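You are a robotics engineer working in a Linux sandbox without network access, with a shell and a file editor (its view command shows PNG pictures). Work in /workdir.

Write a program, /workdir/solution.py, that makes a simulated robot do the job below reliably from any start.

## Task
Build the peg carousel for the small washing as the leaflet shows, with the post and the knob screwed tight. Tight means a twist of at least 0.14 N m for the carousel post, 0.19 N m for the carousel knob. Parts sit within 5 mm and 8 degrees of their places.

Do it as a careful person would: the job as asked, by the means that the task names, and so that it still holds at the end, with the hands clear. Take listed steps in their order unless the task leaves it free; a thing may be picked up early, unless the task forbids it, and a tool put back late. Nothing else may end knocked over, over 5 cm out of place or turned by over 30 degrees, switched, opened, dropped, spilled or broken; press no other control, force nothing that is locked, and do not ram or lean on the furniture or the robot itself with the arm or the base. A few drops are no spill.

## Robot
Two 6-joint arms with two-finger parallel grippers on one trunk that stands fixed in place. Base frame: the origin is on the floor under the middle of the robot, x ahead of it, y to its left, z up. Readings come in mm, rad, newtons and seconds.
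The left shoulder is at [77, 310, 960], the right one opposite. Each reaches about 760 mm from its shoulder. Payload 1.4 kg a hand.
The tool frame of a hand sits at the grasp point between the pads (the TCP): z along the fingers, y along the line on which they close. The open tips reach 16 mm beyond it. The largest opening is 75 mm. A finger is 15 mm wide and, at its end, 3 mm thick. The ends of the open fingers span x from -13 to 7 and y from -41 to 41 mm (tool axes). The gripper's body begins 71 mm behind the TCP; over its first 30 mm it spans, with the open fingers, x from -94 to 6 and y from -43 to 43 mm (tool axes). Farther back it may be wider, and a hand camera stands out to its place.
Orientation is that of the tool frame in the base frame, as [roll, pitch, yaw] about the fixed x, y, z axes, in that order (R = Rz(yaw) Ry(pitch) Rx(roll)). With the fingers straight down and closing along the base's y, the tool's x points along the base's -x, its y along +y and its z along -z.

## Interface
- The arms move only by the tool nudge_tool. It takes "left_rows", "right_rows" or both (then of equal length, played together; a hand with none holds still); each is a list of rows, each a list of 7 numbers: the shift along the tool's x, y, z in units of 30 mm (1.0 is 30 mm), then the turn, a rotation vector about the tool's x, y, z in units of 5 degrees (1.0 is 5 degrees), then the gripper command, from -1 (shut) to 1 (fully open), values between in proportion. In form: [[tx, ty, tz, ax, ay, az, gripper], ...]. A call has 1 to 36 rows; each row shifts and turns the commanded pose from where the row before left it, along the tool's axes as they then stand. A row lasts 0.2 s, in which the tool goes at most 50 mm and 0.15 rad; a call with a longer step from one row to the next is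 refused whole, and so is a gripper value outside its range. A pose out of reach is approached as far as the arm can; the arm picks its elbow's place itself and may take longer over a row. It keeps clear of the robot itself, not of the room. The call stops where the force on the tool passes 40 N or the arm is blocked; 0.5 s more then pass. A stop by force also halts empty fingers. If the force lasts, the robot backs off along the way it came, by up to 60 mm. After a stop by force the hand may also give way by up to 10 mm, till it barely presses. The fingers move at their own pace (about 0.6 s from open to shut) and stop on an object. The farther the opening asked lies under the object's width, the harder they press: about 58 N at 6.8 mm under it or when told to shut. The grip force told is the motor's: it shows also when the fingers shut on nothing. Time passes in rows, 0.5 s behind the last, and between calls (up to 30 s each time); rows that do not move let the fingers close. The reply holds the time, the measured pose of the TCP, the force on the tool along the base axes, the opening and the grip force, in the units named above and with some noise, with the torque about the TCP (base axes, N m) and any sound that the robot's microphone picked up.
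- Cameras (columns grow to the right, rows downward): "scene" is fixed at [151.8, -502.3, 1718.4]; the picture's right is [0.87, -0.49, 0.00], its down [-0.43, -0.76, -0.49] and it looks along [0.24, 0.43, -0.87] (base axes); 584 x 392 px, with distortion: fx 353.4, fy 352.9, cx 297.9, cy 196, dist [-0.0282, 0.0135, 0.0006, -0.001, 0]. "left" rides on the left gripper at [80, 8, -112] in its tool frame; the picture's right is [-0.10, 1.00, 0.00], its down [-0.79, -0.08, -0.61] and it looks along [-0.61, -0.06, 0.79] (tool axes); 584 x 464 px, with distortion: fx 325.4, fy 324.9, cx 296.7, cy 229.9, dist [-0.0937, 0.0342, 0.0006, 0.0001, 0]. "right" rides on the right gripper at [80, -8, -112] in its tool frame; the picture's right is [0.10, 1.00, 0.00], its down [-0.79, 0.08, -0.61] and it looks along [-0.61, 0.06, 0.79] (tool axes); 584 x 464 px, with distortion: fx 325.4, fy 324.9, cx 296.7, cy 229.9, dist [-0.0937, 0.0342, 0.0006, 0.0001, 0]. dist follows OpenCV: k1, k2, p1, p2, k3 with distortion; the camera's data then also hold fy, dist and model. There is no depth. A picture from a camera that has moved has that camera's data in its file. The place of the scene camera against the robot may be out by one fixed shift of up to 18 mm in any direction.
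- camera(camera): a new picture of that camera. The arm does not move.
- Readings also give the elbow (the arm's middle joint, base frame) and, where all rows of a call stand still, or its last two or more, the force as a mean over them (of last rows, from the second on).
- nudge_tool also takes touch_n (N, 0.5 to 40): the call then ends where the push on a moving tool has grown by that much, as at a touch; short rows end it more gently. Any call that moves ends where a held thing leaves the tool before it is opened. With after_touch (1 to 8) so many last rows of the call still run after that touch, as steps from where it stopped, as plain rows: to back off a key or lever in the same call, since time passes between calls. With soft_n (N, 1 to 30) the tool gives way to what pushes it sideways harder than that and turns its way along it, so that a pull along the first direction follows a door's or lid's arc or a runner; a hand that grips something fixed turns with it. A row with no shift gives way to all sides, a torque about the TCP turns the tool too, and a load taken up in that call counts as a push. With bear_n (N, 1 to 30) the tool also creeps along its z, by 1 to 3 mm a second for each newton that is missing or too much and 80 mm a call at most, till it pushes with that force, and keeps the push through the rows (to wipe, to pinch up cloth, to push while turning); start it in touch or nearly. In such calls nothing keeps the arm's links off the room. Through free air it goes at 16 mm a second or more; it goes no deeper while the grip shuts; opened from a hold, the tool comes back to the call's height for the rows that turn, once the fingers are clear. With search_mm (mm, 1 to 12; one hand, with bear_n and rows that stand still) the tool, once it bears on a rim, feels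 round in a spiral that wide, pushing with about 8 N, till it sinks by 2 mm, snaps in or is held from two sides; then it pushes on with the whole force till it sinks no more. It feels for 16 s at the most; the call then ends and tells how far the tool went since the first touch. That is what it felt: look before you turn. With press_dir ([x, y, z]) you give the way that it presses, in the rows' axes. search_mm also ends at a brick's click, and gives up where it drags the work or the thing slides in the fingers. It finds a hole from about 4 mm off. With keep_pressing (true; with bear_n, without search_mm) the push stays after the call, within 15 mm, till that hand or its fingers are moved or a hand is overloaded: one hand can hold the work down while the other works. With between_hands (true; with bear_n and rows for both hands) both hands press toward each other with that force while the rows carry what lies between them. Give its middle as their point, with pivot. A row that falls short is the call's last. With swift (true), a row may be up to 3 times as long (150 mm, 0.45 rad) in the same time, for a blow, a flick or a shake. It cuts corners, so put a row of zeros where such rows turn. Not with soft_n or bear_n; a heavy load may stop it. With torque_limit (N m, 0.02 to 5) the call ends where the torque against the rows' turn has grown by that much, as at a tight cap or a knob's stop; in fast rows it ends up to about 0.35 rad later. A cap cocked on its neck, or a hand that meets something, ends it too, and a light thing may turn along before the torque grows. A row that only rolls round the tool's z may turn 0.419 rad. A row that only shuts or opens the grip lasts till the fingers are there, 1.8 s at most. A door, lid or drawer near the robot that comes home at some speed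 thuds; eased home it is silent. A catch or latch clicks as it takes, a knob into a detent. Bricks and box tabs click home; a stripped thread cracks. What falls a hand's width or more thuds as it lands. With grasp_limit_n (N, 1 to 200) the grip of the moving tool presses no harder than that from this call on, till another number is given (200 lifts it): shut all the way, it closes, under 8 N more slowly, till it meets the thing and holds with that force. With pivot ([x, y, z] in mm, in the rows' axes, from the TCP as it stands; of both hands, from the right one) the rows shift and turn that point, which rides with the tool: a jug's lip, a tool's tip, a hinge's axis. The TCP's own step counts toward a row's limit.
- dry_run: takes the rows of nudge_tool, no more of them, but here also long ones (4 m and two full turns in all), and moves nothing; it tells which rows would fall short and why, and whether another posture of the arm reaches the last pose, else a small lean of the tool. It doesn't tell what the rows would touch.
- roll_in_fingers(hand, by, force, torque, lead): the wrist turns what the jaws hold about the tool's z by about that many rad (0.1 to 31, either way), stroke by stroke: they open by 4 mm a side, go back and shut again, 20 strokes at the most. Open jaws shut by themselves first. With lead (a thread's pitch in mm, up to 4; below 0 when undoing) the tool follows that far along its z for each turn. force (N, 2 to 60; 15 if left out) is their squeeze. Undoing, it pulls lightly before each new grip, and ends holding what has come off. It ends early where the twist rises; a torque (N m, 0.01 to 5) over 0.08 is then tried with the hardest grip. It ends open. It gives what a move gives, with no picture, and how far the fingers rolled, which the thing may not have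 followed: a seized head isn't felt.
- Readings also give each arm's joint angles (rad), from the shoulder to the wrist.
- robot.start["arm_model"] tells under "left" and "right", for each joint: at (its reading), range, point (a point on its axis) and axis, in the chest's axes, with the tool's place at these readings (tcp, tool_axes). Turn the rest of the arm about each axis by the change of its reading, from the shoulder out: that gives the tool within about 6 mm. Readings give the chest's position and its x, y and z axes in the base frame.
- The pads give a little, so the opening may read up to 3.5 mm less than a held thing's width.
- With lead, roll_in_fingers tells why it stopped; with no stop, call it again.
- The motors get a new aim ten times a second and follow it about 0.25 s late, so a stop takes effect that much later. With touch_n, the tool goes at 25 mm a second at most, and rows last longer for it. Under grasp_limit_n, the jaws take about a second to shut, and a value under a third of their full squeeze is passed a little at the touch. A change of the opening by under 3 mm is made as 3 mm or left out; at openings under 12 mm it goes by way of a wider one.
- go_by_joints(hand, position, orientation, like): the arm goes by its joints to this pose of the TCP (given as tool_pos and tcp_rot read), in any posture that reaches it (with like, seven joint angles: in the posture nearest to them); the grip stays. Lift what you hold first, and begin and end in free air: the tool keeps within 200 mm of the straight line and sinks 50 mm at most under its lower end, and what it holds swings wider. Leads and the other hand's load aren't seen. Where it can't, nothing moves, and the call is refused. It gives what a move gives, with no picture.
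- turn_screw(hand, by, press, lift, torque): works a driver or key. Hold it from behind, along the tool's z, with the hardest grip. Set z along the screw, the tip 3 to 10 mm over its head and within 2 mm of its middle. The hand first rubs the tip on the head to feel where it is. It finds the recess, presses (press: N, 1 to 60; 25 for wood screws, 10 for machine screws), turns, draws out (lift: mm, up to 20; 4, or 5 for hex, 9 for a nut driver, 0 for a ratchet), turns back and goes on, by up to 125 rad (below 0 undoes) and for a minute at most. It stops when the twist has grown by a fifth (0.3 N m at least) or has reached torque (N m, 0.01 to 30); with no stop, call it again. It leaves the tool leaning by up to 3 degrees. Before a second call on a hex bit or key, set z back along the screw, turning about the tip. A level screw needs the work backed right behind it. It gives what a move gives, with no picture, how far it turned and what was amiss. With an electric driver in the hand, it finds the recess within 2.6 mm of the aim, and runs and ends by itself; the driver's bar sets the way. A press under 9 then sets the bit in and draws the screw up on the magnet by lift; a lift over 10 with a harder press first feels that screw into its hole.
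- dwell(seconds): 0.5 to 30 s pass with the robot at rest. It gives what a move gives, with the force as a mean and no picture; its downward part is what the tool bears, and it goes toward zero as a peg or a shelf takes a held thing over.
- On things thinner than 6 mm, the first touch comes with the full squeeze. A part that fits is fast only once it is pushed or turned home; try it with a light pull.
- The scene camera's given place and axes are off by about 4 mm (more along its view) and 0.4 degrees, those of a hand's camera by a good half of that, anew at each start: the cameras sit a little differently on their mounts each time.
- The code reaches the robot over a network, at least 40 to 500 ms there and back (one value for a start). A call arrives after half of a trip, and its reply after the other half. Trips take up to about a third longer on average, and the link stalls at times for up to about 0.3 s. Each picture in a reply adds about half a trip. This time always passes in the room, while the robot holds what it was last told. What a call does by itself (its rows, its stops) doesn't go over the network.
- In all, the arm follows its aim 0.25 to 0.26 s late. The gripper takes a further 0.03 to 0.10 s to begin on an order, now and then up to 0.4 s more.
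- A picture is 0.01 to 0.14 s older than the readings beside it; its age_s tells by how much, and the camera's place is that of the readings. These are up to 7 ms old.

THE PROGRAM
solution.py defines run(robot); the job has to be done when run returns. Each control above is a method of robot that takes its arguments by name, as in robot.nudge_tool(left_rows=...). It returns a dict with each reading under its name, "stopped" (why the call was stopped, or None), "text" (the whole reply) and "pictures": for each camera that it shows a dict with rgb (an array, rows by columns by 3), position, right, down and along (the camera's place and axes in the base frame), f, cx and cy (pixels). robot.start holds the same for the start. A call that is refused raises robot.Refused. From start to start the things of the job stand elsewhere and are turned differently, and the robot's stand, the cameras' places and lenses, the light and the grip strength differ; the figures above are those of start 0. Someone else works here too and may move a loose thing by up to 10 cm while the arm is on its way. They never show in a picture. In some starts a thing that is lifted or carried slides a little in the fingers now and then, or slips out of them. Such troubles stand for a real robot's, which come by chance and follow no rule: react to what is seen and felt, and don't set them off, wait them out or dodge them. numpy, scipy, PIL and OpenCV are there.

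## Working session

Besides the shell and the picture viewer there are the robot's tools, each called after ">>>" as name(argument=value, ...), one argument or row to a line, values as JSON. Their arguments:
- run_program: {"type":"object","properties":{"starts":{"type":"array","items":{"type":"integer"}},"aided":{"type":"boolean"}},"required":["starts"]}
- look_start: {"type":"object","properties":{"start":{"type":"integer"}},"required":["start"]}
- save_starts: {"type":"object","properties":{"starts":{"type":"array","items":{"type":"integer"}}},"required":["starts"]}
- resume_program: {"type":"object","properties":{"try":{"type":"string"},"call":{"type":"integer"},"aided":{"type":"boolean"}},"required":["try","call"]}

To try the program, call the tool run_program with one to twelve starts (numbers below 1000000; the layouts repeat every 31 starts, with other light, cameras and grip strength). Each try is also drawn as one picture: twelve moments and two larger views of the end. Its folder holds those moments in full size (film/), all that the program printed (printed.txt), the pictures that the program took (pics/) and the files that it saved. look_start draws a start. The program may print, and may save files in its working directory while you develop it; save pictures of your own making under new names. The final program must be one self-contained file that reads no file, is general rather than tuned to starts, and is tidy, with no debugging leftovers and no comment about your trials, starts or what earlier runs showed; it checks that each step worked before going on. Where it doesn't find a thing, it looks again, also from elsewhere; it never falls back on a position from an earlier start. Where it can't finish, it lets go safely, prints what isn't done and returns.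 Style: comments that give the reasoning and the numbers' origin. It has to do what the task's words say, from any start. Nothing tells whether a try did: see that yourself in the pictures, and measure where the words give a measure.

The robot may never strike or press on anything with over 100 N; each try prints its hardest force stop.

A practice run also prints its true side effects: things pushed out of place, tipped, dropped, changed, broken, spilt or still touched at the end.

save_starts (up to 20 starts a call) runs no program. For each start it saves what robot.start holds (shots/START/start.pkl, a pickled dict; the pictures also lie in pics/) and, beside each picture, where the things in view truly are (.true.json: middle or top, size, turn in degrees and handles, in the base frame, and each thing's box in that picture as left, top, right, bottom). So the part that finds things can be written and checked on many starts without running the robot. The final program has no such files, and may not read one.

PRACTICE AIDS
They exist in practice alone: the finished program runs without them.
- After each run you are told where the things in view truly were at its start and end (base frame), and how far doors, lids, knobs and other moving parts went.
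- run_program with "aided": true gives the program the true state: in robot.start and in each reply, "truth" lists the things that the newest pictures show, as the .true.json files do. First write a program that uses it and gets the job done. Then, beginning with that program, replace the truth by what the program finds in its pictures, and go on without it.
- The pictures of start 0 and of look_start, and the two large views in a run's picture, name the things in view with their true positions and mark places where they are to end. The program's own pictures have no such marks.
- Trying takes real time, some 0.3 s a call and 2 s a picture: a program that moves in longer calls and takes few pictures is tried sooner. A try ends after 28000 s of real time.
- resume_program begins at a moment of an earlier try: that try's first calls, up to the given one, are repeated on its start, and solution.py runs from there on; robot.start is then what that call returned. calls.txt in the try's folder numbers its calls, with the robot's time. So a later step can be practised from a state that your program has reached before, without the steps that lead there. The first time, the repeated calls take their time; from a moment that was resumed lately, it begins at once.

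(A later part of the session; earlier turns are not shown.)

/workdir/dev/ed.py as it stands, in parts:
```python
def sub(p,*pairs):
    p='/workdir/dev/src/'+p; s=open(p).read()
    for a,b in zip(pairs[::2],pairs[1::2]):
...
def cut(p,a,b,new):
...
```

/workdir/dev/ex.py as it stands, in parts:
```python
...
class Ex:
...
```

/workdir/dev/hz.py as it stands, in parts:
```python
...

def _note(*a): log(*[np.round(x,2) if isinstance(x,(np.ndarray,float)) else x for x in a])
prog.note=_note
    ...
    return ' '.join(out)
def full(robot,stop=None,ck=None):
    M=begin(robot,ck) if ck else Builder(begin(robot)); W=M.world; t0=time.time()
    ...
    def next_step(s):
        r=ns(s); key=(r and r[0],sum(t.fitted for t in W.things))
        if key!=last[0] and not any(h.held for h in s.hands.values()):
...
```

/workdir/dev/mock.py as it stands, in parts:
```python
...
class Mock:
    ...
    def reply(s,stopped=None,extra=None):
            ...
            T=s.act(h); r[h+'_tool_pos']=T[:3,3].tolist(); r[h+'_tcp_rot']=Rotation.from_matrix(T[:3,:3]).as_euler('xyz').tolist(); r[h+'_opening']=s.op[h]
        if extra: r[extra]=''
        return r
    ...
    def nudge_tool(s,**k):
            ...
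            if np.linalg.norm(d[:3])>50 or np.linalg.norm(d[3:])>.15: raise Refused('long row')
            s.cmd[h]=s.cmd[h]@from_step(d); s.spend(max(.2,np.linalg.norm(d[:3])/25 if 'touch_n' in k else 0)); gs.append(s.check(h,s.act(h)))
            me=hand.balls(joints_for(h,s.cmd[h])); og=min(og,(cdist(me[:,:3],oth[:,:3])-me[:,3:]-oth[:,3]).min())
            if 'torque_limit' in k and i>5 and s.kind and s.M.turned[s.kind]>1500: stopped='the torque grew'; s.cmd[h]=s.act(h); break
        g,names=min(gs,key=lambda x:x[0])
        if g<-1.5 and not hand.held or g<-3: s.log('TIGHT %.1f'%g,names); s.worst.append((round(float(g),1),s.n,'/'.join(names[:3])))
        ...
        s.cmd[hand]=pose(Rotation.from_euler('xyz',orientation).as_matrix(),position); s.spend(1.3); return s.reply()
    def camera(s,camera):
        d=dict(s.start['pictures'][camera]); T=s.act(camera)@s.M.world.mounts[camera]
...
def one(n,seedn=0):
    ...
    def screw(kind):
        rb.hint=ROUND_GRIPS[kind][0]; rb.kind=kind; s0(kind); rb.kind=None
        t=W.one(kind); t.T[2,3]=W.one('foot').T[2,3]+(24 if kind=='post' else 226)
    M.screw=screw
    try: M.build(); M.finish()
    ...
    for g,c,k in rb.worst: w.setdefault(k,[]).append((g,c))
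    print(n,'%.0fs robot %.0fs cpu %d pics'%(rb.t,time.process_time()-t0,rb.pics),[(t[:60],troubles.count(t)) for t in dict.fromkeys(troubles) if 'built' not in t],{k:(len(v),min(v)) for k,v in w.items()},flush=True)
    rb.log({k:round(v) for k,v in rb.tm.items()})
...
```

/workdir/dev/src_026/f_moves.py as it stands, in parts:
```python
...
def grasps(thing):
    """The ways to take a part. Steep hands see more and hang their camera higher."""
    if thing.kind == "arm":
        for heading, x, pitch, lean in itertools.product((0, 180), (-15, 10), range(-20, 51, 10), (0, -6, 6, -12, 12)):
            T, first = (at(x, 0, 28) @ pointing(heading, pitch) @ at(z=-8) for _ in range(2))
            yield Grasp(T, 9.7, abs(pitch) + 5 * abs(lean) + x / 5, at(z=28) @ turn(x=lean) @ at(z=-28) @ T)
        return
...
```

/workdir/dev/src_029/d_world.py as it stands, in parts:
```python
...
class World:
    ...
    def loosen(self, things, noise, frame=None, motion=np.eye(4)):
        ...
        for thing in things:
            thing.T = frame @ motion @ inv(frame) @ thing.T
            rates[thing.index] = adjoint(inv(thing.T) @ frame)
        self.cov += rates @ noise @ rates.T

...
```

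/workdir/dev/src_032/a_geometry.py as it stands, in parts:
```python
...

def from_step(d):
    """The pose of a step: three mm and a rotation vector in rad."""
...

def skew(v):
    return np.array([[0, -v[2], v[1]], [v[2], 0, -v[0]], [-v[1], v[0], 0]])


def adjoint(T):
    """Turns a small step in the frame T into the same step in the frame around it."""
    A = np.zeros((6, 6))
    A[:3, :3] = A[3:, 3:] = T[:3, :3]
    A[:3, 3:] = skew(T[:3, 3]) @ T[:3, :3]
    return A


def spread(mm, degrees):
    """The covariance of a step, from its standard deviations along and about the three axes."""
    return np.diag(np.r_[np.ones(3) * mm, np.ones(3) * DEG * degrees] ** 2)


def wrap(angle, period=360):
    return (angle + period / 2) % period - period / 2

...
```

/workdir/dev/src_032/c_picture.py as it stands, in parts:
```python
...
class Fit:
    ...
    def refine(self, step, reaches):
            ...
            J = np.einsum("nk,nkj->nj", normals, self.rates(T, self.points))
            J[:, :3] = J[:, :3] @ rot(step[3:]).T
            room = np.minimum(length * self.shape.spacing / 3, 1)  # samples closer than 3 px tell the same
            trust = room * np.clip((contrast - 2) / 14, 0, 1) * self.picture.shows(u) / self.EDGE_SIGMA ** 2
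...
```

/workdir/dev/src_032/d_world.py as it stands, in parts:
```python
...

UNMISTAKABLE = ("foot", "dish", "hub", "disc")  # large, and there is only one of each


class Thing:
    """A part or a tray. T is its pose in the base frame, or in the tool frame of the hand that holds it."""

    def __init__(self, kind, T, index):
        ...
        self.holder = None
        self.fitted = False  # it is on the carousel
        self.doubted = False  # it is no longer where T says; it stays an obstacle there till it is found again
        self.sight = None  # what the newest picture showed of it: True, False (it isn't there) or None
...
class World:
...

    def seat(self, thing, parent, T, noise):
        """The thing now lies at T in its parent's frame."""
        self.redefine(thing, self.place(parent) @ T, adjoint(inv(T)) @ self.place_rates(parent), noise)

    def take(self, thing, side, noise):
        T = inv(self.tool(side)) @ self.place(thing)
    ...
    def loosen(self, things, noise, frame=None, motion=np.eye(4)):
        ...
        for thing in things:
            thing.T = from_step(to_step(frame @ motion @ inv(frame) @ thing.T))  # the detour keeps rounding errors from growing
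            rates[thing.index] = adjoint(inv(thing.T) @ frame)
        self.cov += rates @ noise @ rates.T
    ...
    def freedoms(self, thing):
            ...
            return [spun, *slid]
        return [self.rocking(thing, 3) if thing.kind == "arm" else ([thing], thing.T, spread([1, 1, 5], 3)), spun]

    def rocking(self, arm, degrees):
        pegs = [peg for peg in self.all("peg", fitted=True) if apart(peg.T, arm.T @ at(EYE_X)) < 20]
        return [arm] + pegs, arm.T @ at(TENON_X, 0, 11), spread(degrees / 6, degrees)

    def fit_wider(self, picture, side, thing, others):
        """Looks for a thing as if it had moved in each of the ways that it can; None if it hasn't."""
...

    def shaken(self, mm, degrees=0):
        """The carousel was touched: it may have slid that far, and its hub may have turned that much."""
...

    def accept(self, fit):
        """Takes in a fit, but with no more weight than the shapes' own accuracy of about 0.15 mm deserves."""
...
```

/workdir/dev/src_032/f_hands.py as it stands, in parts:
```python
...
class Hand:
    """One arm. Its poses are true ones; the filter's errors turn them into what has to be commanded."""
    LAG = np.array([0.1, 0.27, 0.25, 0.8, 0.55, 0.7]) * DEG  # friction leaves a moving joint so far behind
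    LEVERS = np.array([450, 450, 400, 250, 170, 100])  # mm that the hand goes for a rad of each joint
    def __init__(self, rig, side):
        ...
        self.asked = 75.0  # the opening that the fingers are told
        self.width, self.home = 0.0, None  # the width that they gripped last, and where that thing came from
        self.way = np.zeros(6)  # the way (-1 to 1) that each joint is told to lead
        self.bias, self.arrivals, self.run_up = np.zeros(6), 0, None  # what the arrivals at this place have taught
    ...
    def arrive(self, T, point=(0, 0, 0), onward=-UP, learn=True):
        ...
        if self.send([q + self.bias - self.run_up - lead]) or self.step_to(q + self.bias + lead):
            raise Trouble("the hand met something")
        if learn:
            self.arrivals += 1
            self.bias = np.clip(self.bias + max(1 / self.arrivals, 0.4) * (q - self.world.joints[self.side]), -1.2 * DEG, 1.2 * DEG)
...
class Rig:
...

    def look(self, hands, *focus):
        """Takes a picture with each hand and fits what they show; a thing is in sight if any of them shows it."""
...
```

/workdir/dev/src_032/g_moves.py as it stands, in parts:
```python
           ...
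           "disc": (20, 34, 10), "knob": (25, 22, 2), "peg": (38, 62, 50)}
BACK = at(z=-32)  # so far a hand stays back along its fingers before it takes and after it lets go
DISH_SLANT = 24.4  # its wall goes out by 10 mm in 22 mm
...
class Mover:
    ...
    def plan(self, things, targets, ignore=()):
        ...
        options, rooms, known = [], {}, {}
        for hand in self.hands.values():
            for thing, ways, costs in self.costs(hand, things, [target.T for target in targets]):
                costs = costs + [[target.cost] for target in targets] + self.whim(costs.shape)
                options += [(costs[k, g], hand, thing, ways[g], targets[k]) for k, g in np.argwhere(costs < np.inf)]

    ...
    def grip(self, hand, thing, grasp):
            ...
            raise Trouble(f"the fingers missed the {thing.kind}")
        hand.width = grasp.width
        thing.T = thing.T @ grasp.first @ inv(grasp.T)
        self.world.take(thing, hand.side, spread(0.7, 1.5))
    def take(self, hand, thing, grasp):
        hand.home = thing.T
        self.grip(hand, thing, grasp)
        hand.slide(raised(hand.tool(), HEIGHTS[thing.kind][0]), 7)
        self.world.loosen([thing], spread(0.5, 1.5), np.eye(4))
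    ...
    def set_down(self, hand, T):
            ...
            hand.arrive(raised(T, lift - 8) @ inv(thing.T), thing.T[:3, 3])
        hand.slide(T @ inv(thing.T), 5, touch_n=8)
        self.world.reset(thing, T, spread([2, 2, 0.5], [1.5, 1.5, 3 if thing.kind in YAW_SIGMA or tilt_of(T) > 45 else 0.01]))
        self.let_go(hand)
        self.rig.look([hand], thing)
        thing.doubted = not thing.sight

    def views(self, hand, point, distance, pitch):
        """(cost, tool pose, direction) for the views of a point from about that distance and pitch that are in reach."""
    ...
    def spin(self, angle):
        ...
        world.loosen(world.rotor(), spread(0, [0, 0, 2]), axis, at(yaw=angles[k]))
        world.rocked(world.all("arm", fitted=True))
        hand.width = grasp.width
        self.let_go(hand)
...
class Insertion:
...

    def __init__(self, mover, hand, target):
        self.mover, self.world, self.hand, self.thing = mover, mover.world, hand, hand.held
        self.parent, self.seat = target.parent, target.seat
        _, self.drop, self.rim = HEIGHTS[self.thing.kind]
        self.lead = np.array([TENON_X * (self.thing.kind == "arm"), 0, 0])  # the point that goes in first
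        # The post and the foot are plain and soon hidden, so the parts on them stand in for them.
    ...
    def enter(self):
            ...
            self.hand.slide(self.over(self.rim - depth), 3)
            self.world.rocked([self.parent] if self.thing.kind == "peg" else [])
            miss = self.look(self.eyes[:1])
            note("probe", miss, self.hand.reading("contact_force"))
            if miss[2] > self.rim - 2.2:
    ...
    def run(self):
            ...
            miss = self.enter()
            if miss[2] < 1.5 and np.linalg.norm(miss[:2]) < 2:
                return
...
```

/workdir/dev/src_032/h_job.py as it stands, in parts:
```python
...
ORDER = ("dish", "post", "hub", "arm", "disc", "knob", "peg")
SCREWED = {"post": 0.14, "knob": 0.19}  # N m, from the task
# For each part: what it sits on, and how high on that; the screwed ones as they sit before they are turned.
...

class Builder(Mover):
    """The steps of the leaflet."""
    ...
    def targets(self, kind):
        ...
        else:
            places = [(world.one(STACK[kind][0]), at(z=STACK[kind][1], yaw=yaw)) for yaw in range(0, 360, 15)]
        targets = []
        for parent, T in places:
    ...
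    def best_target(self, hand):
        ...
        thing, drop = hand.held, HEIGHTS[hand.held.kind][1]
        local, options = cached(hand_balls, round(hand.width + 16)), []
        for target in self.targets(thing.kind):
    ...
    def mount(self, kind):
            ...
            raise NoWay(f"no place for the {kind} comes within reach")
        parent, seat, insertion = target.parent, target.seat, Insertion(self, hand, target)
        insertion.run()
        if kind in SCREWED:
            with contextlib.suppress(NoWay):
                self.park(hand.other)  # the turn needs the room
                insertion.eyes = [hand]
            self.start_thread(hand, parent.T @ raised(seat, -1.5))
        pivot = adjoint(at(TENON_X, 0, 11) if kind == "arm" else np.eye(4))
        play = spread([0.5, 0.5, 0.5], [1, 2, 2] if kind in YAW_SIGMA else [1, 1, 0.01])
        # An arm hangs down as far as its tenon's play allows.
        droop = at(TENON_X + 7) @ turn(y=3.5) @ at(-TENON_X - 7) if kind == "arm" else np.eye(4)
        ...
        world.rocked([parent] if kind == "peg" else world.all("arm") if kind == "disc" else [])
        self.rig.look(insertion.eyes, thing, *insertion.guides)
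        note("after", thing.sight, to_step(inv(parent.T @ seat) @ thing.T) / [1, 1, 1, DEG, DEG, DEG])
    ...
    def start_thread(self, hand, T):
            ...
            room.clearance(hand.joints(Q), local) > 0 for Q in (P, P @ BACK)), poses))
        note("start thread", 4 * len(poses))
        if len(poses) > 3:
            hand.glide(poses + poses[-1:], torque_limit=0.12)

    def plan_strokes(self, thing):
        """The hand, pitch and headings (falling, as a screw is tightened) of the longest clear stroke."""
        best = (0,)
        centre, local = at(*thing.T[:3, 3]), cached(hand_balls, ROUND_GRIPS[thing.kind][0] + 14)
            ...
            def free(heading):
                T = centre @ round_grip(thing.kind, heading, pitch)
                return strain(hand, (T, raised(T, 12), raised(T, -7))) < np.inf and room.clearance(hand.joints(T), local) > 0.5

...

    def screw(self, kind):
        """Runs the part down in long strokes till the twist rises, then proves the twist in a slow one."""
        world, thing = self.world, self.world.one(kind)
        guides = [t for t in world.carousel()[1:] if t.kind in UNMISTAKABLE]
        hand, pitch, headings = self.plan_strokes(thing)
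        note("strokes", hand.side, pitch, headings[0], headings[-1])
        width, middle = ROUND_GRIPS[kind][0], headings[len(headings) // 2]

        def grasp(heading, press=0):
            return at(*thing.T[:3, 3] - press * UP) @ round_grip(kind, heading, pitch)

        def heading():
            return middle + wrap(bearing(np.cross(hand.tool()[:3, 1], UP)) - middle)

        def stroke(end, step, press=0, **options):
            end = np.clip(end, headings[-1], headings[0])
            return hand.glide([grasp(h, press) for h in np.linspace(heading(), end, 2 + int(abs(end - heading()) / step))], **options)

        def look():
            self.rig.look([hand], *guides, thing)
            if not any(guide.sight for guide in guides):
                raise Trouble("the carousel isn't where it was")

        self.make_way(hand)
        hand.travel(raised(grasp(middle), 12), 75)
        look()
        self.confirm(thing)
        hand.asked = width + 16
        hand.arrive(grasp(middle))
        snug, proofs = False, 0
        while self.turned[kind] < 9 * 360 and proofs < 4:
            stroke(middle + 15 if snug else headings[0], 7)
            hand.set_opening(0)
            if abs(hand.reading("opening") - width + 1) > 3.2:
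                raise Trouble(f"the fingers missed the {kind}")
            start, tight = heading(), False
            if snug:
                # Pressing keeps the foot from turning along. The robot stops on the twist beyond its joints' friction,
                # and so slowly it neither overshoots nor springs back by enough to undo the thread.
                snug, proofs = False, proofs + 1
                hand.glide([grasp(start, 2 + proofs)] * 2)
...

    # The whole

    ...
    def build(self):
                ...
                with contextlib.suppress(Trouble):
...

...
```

```bash
cd /workdir/dev; cat > /tmp/e1.py <<'EOF'
import sys; sys.path.insert(0,'/workdir/dev')
from ed import *
cut('a_geometry.py','def from_step(d):','def adjoint(T):','''def skew(v):
    return np.array([[0, -v[2], v[1]], [v[2], 0, -v[0]], [-v[1], v[0], 0]])


def from_step(d):
    """The pose after a step (three mm and a rotation vector in rad) that is taken evenly, as along a screw.

    Parts that turn about one axis thus stay on their circles, however far the filter turns them.
    """
    K, a = skew(d[3:]), np.linalg.norm(d[3:]) + 1e-4
    return pose(rot(d[3:]), d[:3] + K @ ((1 - np.cos(a)) / a ** 2 * d[:3] + (a - np.sin(a)) / a ** 3 * K @ d[:3]))


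def to_step(T):
    """A pose's shift and rotation vector; for small turns this is its step."""
    return np.r_[T[:3, 3], rotvec(T[:3, :3])]


''')
sub('c_picture.py','''            J[:, :3] = J[:, :3] @ rot(step[3:]).T
''','''            J -= np.c_[J[:, :3] @ skew(step[3:]), J[:, :3] @ skew(step[:3]) + J[:, 3:] @ skew(step[3:])] / 2  # the step's own bend
''')
sub('d_world.py','''            thing.T = from_step(to_step(frame @ motion @ inv(frame) @ thing.T))  # the detour keeps rounding errors from growing
''','''            T = frame @ motion @ inv(frame) @ thing.T
            thing.T = pose(rot(rotvec(T[:3, :3])), T[:3, 3])  # the detour keeps rounding errors from growing
''','''        self.fitted = False  # it is on the carousel
''','''        self.fitted = False  # it is on the carousel,
        self.parent, self.seat = None, None  # at this seat in that part's frame
''','''UNMISTAKABLE = ("foot", "dish", "hub", "disc")  # large, and there is only one of each
''','''UNMISTAKABLE = ("foot", "dish", "hub", "disc")  # large, and there is only one of each
# How far (mm, degrees) each fitted part strays from its seat: a quarter of the most that the play of its fit allows.
LOOSENESS = {"dish": (0.4, 0.1), "post": (0.2, 0.08), "hub": (0.25, 0.5), "arm": (0.3, 1.4), "disc": (0.3, 0.5),
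             "knob": (0.3, 0.2), "peg": (0.35, 1.2)}
TENON = at(TENON_X, 0, 11)  # about this point an arm rocks in its socket
''')
cut('d_world.py','    def seat(self, thing, parent','    def take(self','')
sub('d_world.py','return [arm] + pegs, arm.T @ at(TENON_X, 0, 11), spread(degrees / 6, degrees)','return [arm, *self.all("peg", parent=arm)], arm.T @ TENON, spread(degrees / 6, degrees)',
'''        pegs = [peg for peg in self.all("peg", fitted=True) if apart(peg.T, arm.T @ at(EYE_X)) < 20]
''','')
cut('d_world.py','    def rocking(self, arm, degrees):','    def fit_wider','')
sub('d_world.py','''        return [self.rocking(thing, 3) if thing.kind == "arm" else ([thing], thing.T, spread([1, 1, 5], 3)), spun]
''','''        if thing.kind == "arm":
            return [([thing, *self.all("peg", parent=thing)], thing.T @ TENON, spread(0.5, 3)), spun]
        return [([thing], thing.T, spread([1, 1, 5], 3)), spun]
''')
cut('d_world.py','    def shaken(self, mm','    def accept(self','''    def fasten(self, thing, parent, seat):
        """A thing that was held now sits on the carousel. An arm hangs down as far as its tenon's play allows."""
        thing.T = parent.T @ seat @ (TENON @ turn(y=3.5) @ inv(TENON) if thing.kind == "arm" else np.eye(4))
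        thing.parent, thing.seat, thing.fitted, thing.holder = parent, seat, True, None
        self.things.append(self.things.pop(self.things.index(thing)))  # so each part comes after its parent
        self.shaken(0.3, 2)

    def shaken(self, mm, degrees=0):
        """The carousel was touched: it may have slid that far, and its hub may have turned that much.

        Each part is seated anew, where it seemed to be within the play of its fit, so errors can't pile up.
        """
        self.loosen(self.carousel(), spread([mm, mm, 0], 0), self.one("foot").T)
        for thing, T in [(t, inv(t.parent.T) @ t.T) for t in self.carousel()[1:]]:
            pivot, (shift, tilt) = TENON if thing.kind == "arm" else np.eye(4), LOOSENESS[thing.kind]
            noise = spread(shift, [tilt, tilt, tilt if thing.kind in YAW_SIGMA else 0.01])
            if thing.kind == "hub":
                thing.seat = at(*thing.seat[:3, 3], yaw_of(T))
                noise[5, 5] = (min(degrees, 30) * DEG) ** 2 + min(self.cov[thing.index[5], thing.index[5]], (2 * DEG) ** 2)
            most = 4 * np.sqrt(noise.diagonal())
            T = thing.seat @ pivot @ from_step(np.clip(to_step(inv(thing.seat @ pivot) @ T @ pivot), -most, most)) @ inv(pivot)
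            self.redefine(thing, thing.parent.T @ T, adjoint(inv(T)) @ self.unit(thing.parent.index),
                          adjoint(pivot) @ noise @ adjoint(pivot).T)

''')
sub('d_world.py','(min(degrees, 30) * DEG) ** 2','(degrees * DEG) ** 2')
sub('g_moves.py','''        world.rocked(world.all("arm", fitted=True))
''','','''            self.world.rocked([self.parent] if self.thing.kind == "peg" else [])
            miss = self.look(self.eyes[:1])
''','''            if self.thing.kind == "peg":
                self.world.shaken(0)
            miss = self.look(self.eyes[:1])
''','''            self.world.rocked([self.parent] if self.thing.kind == "peg" else [])
''','','np.linalg.norm(miss[:2]) < 2:','np.linalg.norm(miss[:2]) < (3.5 if self.rim > 6 else 2.5):')
sub('f_hands.py','''            raise Trouble("the hand met something")
        if learn:''','''            raise Trouble("the hand met something")
        self.rig.call("dwell", seconds=0.6)  # that move replies while the arm still has 2 mm to go
        if learn:''','''    LAG = np.array([0.1, 0.27, 0.25, 0.8, 0.55, 0.7]) * DEG''','''    LAG = np.array([0.1, 0.22, 0.17, 0.6, 0.5, 0.55]) * DEG''')
cut('f_hands.py','    def look(self, hands, *focus):',None,'''    def look(self, hands, *focus, most=8):
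        """Takes a picture with each hand and fits what they show; a thing is in sight if any of them shows it."""
        sights = {}
        for hand, picture in [(hand, self.shoot(hand)) for hand in hands]:
            self.world.see(picture, hand.side, self.openings(), focus, most)
            sights.update({t: t.sight or sights.get(t, False) for t in self.world.things if t.sight is not None})
        for thing, sight in sights.items():
            thing.sight = sight
''')
EOF
python3 /tmp/e1.py; grep -n "rocked\|world.seat\|\.seat(" src/*.py; LOOK=1 W=200 ./lg.sh 032_start4 "fitting the dish" "fitting the post" | head -40
```

```text
src/e_finder.py:168:                    world.seat(thing, tray, place, spread([0.6, 0.6, 0.1], [1.5, 1.5, 3]))
src/e_finder.py:173:        self.world.seat(tray, beside, inv(beside.T) @ T, np.zeros((6, 6)))
src/e_finder.py:183:            self.world.seat(post, tray, POST_HOLDER, spread([1, 1, 0.1], [1.2, 1.2, 0.01]))
src/h_job.py:303:        world.seat(thing, parent, seat @ droop, pivot @ play @ pivot.T)
src/h_job.py:307:        world.rocked([parent] if kind == "peg" else world.all("arm") if kind == "disc" else [])
[39 106s] ===== fitting the dish
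[39 106s] plan 14.04 right dish grasp 0 spin 0 4
[44 119s] look 17 right dish 0.93/5.5 peg t 0.71/0.2 peg 0.72/0.1 peg 0.68/0.2 peg 0.90/0.1
[46 121s] arrive right [ 33.  55.  68.  55. -23.  15.] [-1. -1.  1. -1.  1.  1.] [ 0.1  -0.16  0.14 -0.59  0.29  0.34] miss [-1.4 -1.9 -0.3]
[47 121s] look 18 right dish 0.92/2.1 peg t 0.66/0.2 peg 0.75/0.1 peg 0.75/0.2 peg 0.93/0.1
[51 125s] look 19 right dish* 0.93/4.8 peg t 0.70/2.3 peg 0.72/0.3 peg 0.91/0.1
[51 125s] in hand [-0.19  1.32  0.12 -1.75  2.05  2.74]
[52 129s] view None
[53 129s] look 20 right dish* 0.93/0.2 foot 0.44(c0.5)/2.9 foot 0.46(c0.6)/5.5 foot 0.45(c0.6)/5.4 arm 0.75/3.8 arm t 0.65/1.1
[53 129s] carried [-3.54  0.19 27.64]
[53 129s] TROUBLE the dish or its place can't be made out
[54 129s] look 21 right dish* 0.93/0.0 foot 0.66(c0.5)/1.4 arm 0.73/0.3 arm t 0.68/0.4
[54 129s] ===== fitting the dish
[56 140s] view [ 0.17 -0.83 -0.53]
[57 140s] look 22 left fing 0.95/0.0 dish* 0.77/3.9 foot 0.76(c0.4)/0.4 arm 0.88/1.2 arm t 0.81/0.8 arm 0.90/0.1 arm 0.93/0.2 arm 0.96/0.2 arm 0.94/0.1
[58 140s] look 23 right dish* 0.92/1.7 foot 0.79(c0.0)/2.3 arm 0.82/2.7 arm 0.81/0.2 arm 0.71/0.2 arm 0.73/0.1 arm t 0.52/0.3
[58 140s] carried [-7.47 -2.71 22.69]
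[60 142s] arrive right [ 70.  38.  98.  25. -13.  51.] [ 1.  1.  1. -1. -1. -1.] [-0.05 -0.05 -0.17 -0.51 -0.34 -0.09] miss [-2.3 -1.9 -1.6]
[61 142s] look 24 left fing 0.93/0.0 dish* 0.79/1.7 foot 0.75(c0.0)/1.2 arm 0.34/0.7 arm 0.28/0.6 arm t 0.68/0.5 arm 0.15/0.1 arm 0.35/0.3 arm 0.30/0.1
[62 142s] look 25 right dish* 0.91/0.2 foot 0.76(c0.0)/0.9 arm 0.79/0.7 arm 0.73/0.1 arm 0.81/0.2 arm 0.74/0.1 arm 0.79/0.3 arm t 0.51/0.3
[62 142s] hover [-2.56  0.24  4.8 ]
[64 145s] arrive right [ 70.  39.  98.  26. -13.  51.] [ 1.  1.  1. -1. -1. -1.] [ 0.08 -0.05  0.12 -0.6  -0.44  0.02] miss [-1.3 -0.5 -0.3]
[65 145s] look 26 right dish* 0.91/0.1 foot 0.77(c0.0)/3.4 arm 0.79/2.8 arm 0.81/0.1 arm 0.72/0.1 arm 0.75/0.1 arm 0.80/0.1 arm t 0.52/0.3
[65 145s] hover [-3.62 -0.43  4.01]
[67 147s] arrive right [ 70.  38.  98.  25. -13.  51.] [ 1.  1.  1. -1. -1. -1.] [ 0.06 -0.18  0.43 -0.57 -0.14  0.16] miss [-0.   0.9  0.6]
[68 147s] look 27 right dish* 0.93/0.1 foot 0.69(c0.0)/2.5 arm 0.82/0.4 arm 0.72/0.0 arm 0.81/0.0 arm 0.78/0.0 arm 0.73/0.0 arm t 0.60/0.2
[68 147s] hover [-1.46 -2.    6.3 ]
[70 149s] arrive right [ 70.  39.  98.  25. -13.  51.] [ 1.  1.  1. -1. -1. -1.] [-0.16  0.26 -0.42  0.23  0.07  0.15] miss [-1.4  0.7  1.1]
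[71 149s] look 28 right dish* 0.93/0.1 foot 0.72(c0.0)/1.9 arm 0.82/0.9 arm 0.73/0.1 arm 0.81/0.0 arm 0.81/0.0 arm 0.76/0.0 arm t 0.60/0.1
[71 149s] hover [-1.2  -0.55  7.04]
[73 151s] arrive right [ 70.  39.  98.  24. -13.  51.] [ 1.  1.  1. -1. -1. -1.] [-0.02  0.1  -0.06 -0.18 -0.17 -0.08] miss [-0.7  0.7  0.9]
[75 152s] look 29 left fing 0.93/0.0 dish* 0.77/1.3 foot 0.78(c0.1)/0.3 arm 0.87/2.4 arm 0.92/0.1 arm t 0.77/0.2 arm 0.97/0.0 arm 0.98/0.1 arm 0.94/0.1
[75 152s] pushed [ 0.67 -0.96  1.18] [-2.6, -0.8, 5.7]
[78 155s] look 30 left fing 0.93/0.0 dish 0.79/1.5 foot 0.78(c0.0)/0.6 arm 0.90/0.9 arm 0.90/0.1 arm t 0.79/0.1 arm 0.97/0.1 arm 0.98/0.1 arm 0.94/0.0
[79 155s] look 31 right dish 0.87/1.6 foot 0.69(c0.0)/0.3 arm 0.81/2.7 arm 0.82/0.1 arm 0.73/0.1 arm 0.76/0.0
[79 155s] after True [ 0.55 -0.86  0.27  0.04 -0.02 -0.  ]
[79 155s] CHECKPOINT 01 79
[79 155s] ===== fitting the post
```

```bash
cd /workdir/dev; cat > /tmp/e2.py <<'EOF'
import sys; sys.path.insert(0,'/workdir/dev')
from ed import *
sub('d_world.py','    def take(self, thing, side, noise):','''    def seat(self, thing, parent, T, noise):
        """The thing now lies at T in its parent's frame."""
        self.redefine(thing, parent.T @ T, adjoint(inv(T)) @ self.unit(parent.index), noise)

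    def take(self, thing, side, noise):''',
'''            self.redefine(thing, thing.parent.T @ T, adjoint(inv(T)) @ self.unit(thing.parent.index),
                          adjoint(pivot) @ noise @ adjoint(pivot).T)
''','''            self.seat(thing, thing.parent, T, adjoint(pivot) @ noise @ adjoint(pivot).T)
''')
cut('h_job.py','SCREWED = {','class Builder','''# For each screwed part: the twist (N m) that the task asks for, and the length of its thread as the pictures show it sink.
SCREWED = {"post": (0.14, 6.0), "knob": (0.19, 7.2)}
PITCH = 1.25
# For each part: what it sits on, and how high on that.
STACK = {"dish": ("foot", 20), "post": ("foot", 24), "hub": ("post", 150), "disc": ("hub", 38), "knob": ("post", 202)}


''')
sub('h_job.py','''            places = [(world.one(STACK[kind][0]), at(z=STACK[kind][1], yaw=yaw)) for yaw in range(0, 360, 15)]
''','''            height = STACK[kind][1] + (SCREWED[kind][1] if kind in SCREWED else 0)
            places = [(world.one(STACK[kind][0]), at(z=height, yaw=yaw)) for yaw in range(0, 360, 15)]
''')
cut('h_job.py','        if kind in SCREWED:\n            with contextlib','        self.rig.look(insertion.eyes','''        if kind in SCREWED:
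            with contextlib.suppress(NoWay):
                self.park(hand.other)  # the turn needs the room
                insertion.eyes = [hand]
            self.turned[kind] = self.start_thread(hand, parent.T @ raised(seat, -2))
        world.fasten(thing, parent, seat)
        self.let_go(hand)
''')
cut('h_job.py','        note("start thread"','    def plan_strokes','''        note("start thread", 4 * len(poses))
        if len(poses) < 4:
            return 0
        hand.glide(poses + poses[-1:])
        return 4 * (len(poses) - 1)

''')
cut('h_job.py','    def screw(self, kind):','    # The whole','''    def screw(self, kind):
        """Runs a part down in long strokes, and once the twist rises, turns it on in small steps till it is tight.

        The robot's own stop on torque is too coarse for twists as small as its joints' friction. So the twist is read
        at rest after each piece of a stroke, less what it read while the thread ran free.
        """
        world, thing = self.world, self.world.one(kind)
        (twist_asked, length), width = SCREWED[kind], ROUND_GRIPS[kind][0]
        guides = world.all("dish") + world.all("disc", fitted=True)
        hand, pitch, headings = self.plan_strokes(thing)
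        note("strokes", hand.side, pitch, headings[0], headings[-1])
        middle, free, twists = headings[len(headings) // 2], [0.05], []

        def grasp(heading, press=0):
            return at(*thing.T[:3, 3] - press * UP) @ round_grip(kind, heading, pitch)

        def stroke(start, end, pace, press=0):
            if hand.glide([grasp(h, press) for h in np.linspace(start, end, 2 + int(abs(end - start) / pace))[1:]]):
                raise Trouble("the hand met something")

        def look():
            """The knob drags the arms round, so they are left out."""
            self.rig.look([hand], *guides, thing, most=0 if kind == "knob" else 8)
            if not any(guide.sight for guide in guides):
                raise Trouble("the carousel isn't where it was")

        def tighten():
            """One stroke with shut fingers; tells where it ended and whether the part is tight."""
            heading, twist = headings[0], 0
            while heading > headings[-1] and len(twists) < 30:
                rest, snug = length - PITCH * self.turned[kind] / 360, twist > 0.09  # a free run scatters by 0.04 N m
                angle = min(5 if snug else 20 if rest < 1.2 else 90, heading - headings[-1])
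                # The bare foot turns along at about 0.1 N m; each mm of pressing (2 N) adds some 0.03 N m to that.
                press = (min(5 + 0.7 * len(twists), 10) if snug else 2.5) if kind == "post" else 0.5
                stroke(heading, heading - angle, 2 if snug else 7.5, press)
                heading, self.turned[kind] = heading - angle, self.turned[kind] + angle
                twist = hand.reading("ft_torque")[2] - np.median(free)
                note("piece", self.turned[kind], twist, hand.reading("ft_torque"), hand.reading("contact_force"))
                if twist > 0.09 or snug:
                    twists.append(twist)
                elif rest > 1.2:
                    free.append(hand.reading("ft_torque")[2])
                # Where the pads slip before the full margin is reached, the mean of many readings has to do.
                if snug and twist > twist_asked + 0.06 or len(twists) > 12 and np.mean(twists[-6:]) > twist_asked + 0.015:
                    return heading, True
            return heading, False

        self.make_way(hand)
        hand.travel(raised(grasp(middle), 12), 75)
        look()
        self.confirm(thing)
        hand.asked = width + 16
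        hand.arrive(grasp(middle))
        heading, most = middle, max(self.turned[kind], 360 * length / PITCH) + 720
        while self.turned[kind] < most and len(twists) < 30:
            stroke(heading, headings[0], 7.5)
            hand.set_opening(0)
            if abs(hand.reading("opening") - width + 1) > 3.2:
                raise Trouble(f"the fingers missed the {kind}")
            heading, tight = tighten()
            hand.set_opening(75 if tight else width + 16)
            thing.seat = at(z=STACK[kind][1] + (0 if tight else max(length - PITCH * self.turned[kind] / 360, 0)))
            world.shaken(3 if twists else 1, 5)
            if tight:
                print(f"The {kind} is tight at {twists[-1]:.2f} N m.")
                self.done.add(kind)
                hand.slide(hand.tool() @ BACK)
                for arm in world.all("arm", fitted=True):  # the clamp has levelled them
                    arm.T = arm.parent.T @ arm.seat
                return self.locate()
            look()
            note("height", thing.T[:3, 3])
        raise Trouble(f"the {kind} doesn't get tight")

''')
EOF
python3 /tmp/e2.py; python3 build.py; grep -n "droop\|pivot" src/h_job.py
```

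```text
(no output)
```

```bash
cd /workdir/dev; cat > /tmp/e3.py <<'EOF'
import sys; sys.path.insert(0,'/workdir/dev')
from ed import *
cut('h_job.py','        def tighten():','        self.make_way(hand)\n        hand.travel(raised(grasp(middle), 12)','''        def rest():
            """The mm of thread that should be left."""
            return max(length - PITCH * self.turned[kind] / 360, 0)

        def tighten():
            """One stroke with shut fingers; tells where it ended and whether the part is tight."""
            heading, snug = headings[0], False
            while heading > headings[-1] and len(twists) < 30:
                angle = min(5 if snug else 20 if rest() < 1.1 else 90, heading - headings[-1])
                # The bare foot turns along at about 0.1 N m; each mm of pressing (2 N) adds some 0.03 N m to that.
                press = (min(5 + 0.7 * len(twists), 10) if snug else 2.5) if kind == "post" else 0.5
                stroke(heading, heading - angle, 2 if snug else 7.5, press)
                heading, self.turned[kind] = heading - angle, self.turned[kind] + angle
                twist = hand.reading("ft_torque")[2] - np.median(hand.idle_twists)
                note("piece", self.turned[kind], twist, hand.reading("ft_torque"), hand.reading("contact_force"))
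                if rest() > 1.1:
                    hand.idle_twists.append(hand.reading("ft_torque")[2])
                elif snug or twist > 0.09:  # a free run scatters by 0.04 N m
                    twists.append(twist)
                    # Where the pads slip before the full margin is reached, the mean of several readings has to do.
                    if snug and twist > twist_asked + 0.06 or len(twists) > 12 and np.mean(twists[-6:]) > twist_asked + 0.015:
                        return heading, True
                    snug = twist > 0.09
            return heading, False

''')
sub('h_job.py','middle, free, twists = headings[len(headings) // 2], [0.05], []','middle, twists = headings[len(headings) // 2], []',
'(0 if tight else max(length - PITCH * self.turned[kind] / 360, 0))','(0 if tight else rest())','raised(T, -7)','raised(T, -10)',
'''        for hand in self.hands.values():
            if hand.held and give_back:
                self.set_down(hand, hand.home)
''','''        for hand in self.hands.values():
            if hand.held and give_back:
                self.give_back(hand)
''','''self.recover(give_back=self.failures % 3 == 0 or isinstance(trouble, NoWay))''','''self.recover(give_back=self.failures % (2 if isinstance(trouble, NoWay) else 4) == 0)''')
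sub('f_hands.py','''        self.way = np.zeros(6)  # the way''','''        self.idle_twists = [0.05]  # what it reads about the upright (N m) after turning a free screw
        self.way = np.zeros(6)  # the way''','''the width that they gripped last, and where that thing came from''','''the width that they gripped last, and that thing's place from the peg tray''')
sub('g_moves.py','''        hand.home = thing.T
        self.grip(hand, thing, grasp)
''','''        self.grip(hand, thing, grasp)
''','''        hand.width = grasp.width
        thing.T = thing.T @ grasp.first''','''        hand.width, hand.home = grasp.width, inv(self.world.one("peg tray").T) @ thing.T
        thing.T = thing.T @ grasp.first''',
'''        hand.slide(T @ inv(thing.T), 5, touch_n=8)
        self.world.reset(thing, T,''','''        hand.slide(T @ inv(thing.T), 5, touch_n=8)
        self.leave(hand, T)

    def leave(self, hand, T):
        """Lets go of a part that rests at T."""
        thing = hand.held
        self.world.reset(thing, T,''',
'''    def views(self, hand, point, distance, pitch):''','''    def give_back(self, hand):
        """Puts what a hand holds back where it was; failing that, at a free place that the hand gets to."""
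        thing, tray = hand.held, self.world.one("peg tray")
        with contextlib.suppress(NoWay):
            if thing.kind not in HOLDER_DEPTHS or tilt_of(hand.home) > 45:
                return self.set_down(hand, tray.T @ hand.home)
            Insertion(self, hand, Target(self.world, tray, hand.home), HEIGHTS[thing.kind][0], HOLDER_DEPTHS[thing.kind]).run()
            return self.leave(hand, tray.T @ hand.home)
        rests = [at(yaw=yaw) @ rest for rest, _ in RESTS[thing.kind] for yaw in range(0, 360, 45)]
        for T in sorted(self.free_places(thing, rests, 60), key=lambda T: strain(hand, [T @ inv(thing.T)]))[:40]:
            if hand.reaches(T @ inv(thing.T)) and Room(hand, (), ()).clearance(hand.joints(T @ inv(thing.T)), hand.outline(None, False)) > 0:
                with contextlib.suppress(NoWay):
                    return self.set_down(hand, T)
        raise NoWay(f"the {thing.kind} can't be put down")

    def views(self, hand, point, distance, pitch):''',
'hand.outline(None, False)','cached(hand_balls, round(hand.width + 16))',
'''BACK = at(z=-32)''','''HOLDER_DEPTHS = {"post": 40, "peg": 23.8}  # these stand in holders on their tray
BACK = at(z=-32)''',
'''    def __init__(self, mover, hand, target):
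        self.mover, self.world, self.hand, self.thing = mover, mover.world, hand, hand.held
        self.parent, self.seat = target.parent, target.seat
        _, self.drop, self.rim = HEIGHTS[self.thing.kind]
''','''    def __init__(self, mover, hand, target, drop, rim):
        self.mover, self.world, self.hand, self.thing = mover, mover.world, hand, hand.held
        self.parent, self.seat, self.drop, self.rim = target.parent, target.seat, drop, rim
''')
sub('g_moves.py','''            if hand.reaches(T @ inv(thing.T)) and Room(hand, (), ()).clearance(hand.joints(T @ inv(thing.T)), cached(hand_balls, round(hand.width + 16))) > 0:
''','''            q = hand.joints(T @ inv(thing.T))
            if joint_room(q) > 0.02 and Room(hand, (), ()).clearance(q, cached(hand_balls, round(hand.width + 16))) > 0:
''')
sub('h_job.py','Insertion(self, hand, target)','Insertion(self, hand, target, *HEIGHTS[kind][1:])')
EOF
python3 /tmp/e3.py; python3 build.py
python3 - <<'EOF'
import re
s=open('/workdir/dev/mock.py').read()
s=s.replace("    def camera(s,camera):","    def dwell(s,seconds): s.spend(seconds+.2); return s.reply()\n    def camera(s,camera):")
s=s.replace("            if 'torque_limit' in k and i>5 and s.kind and s.M.turned[s.kind]>1500: stopped='the torque grew'; s.cmd[h]=s.act(h); break\n","")
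s=s.replace("        if extra: r[extra]=''","        for h in BASES: r[h+'_ft_torque']=[0,0,.05+(min(max(s.M.turned[s.kind]-(1650 if s.kind=='post' else 2150),0)*.01,.3) if s.kind else 0)]\n        if extra: r[extra]=''")
s=s.replace("        t=W.one(kind); t.T[2,3]=W.one('foot').T[2,3]+(24 if kind=='post' else 226)\n","")
s=s.replace("if 'built' not in t]","if 'built' not in t and 'tight at' not in t]")
open('/workdir/dev/mock.py','w').write(s)
EOF
(python3 mock.py 0 1 & python3 mock.py 9 20; wait)
```

```text
0 1575s robot 55s cpu 251 pics [] {'range': (128, (-99, 76)), 'travel/travel/take_view': (8, (-41.8, 707)), 'travel/travel/park': (1, (-31.2, 271)), 'travel/travel/go': (5, (-15.5, 461)), 'travel/travel/arrive': (2, (-31.9, 463)), 'arrive/approach/grip': (4, (-9.1, 697))}
9 1525s robot 89s cpu 242 pics [] {'other travel/travel/take_view': (3, (-37, 641)), 'range': (688, (-99, 88)), 'other slide/enter/run': (4, (-28, 662)), 'other slide/let_go/mount': (2, (-36, 665)), 'other travel/travel/go': (2, (-33, 668)), 'travel/travel/take_view': (1, (-10.8, 251)), 'other arrive/arrive/align': (3, (-23, 644)), 'other arrive/arrive/enter': (1, (-13, 657)), 'other set_opening/let_go/mount': (1, (-28, 664)), 'travel/travel/go': (1, (-3.2, 668))}
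1 1571s robot 55s cpu 253 pics [('fitting the disc: there is no clear way for the hand', 1)] {'range': (293, (-99, 73)), 'travel/travel/park': (1, (-5.8, 428)), 'travel/travel/go': (3, (-49.3, 489)), 'slide/recover': (1, (-56.8, 482)), 'travel/travel/arrive': (2, (-56.1, 491)), 'arrive/approach/grip': (1, (-29.0, 493)), 'travel/travel/take_view': (1, (-6.2, 839))}
20 1458s robot 65s cpu 244 pics [] {'range': (240, (-99, 330)), 'travel/travel/take_view': (6, (-42.8, 414)), 'travel/travel/park': (2, (-52.2, 437)), 'other travel/travel/park': (1, (3, 689))}
```

```bash
cd /workdir/dev; sed -i 's/s.cmd\[h\]=s.cmd\[h\]@from_step(d)/s.cmd[h]=s.cmd[h]@pose(rot(d[3:]),d[:3])/' mock.py; grep -n "from_step" dl.py hz.py rp.py t1[134].py | cut -c1-120; (python3 mock.py 0 1 & python3 mock.py 9 20; wait)
```

```text
9 1397s robot 43s cpu 231 pics [] {}
0 1418s robot 47s cpu 230 pics [] {'set_opening/let_go/mount': (1, (-2.6, 785))}
1 1457s robot 51s cpu 236 pics [] {}
20 1406s robot 61s cpu 233 pics [] {}
```

```bash
cd /workdir/dev; python3 - <<'EOF'
s=open('hz.py').read()
s=s.replace("def _note(*a): log(","TROUBLES=[]\ndef _note(*a):\n    if a[0]=='TROUBLE': TROUBLES.append(a)\n    log(")
s=s.replace("def full(robot,stop=None,ck=None):","def full(robot,stop=None,ck=None,most=5,tmax=2000):")
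s=s.replace("        r=ns(s); key=","        if len(TROUBLES)>most or RB[0].t>tmax: raise Trouble('cap')\n        r=ns(s); key=")
open('hz.py','w').write(s)
EOF
cat /workdir/solution.py
```

```text
import sys; sys.path.insert(0,'/workdir/dev')
from hz import *
def run(robot): full(robot)
```

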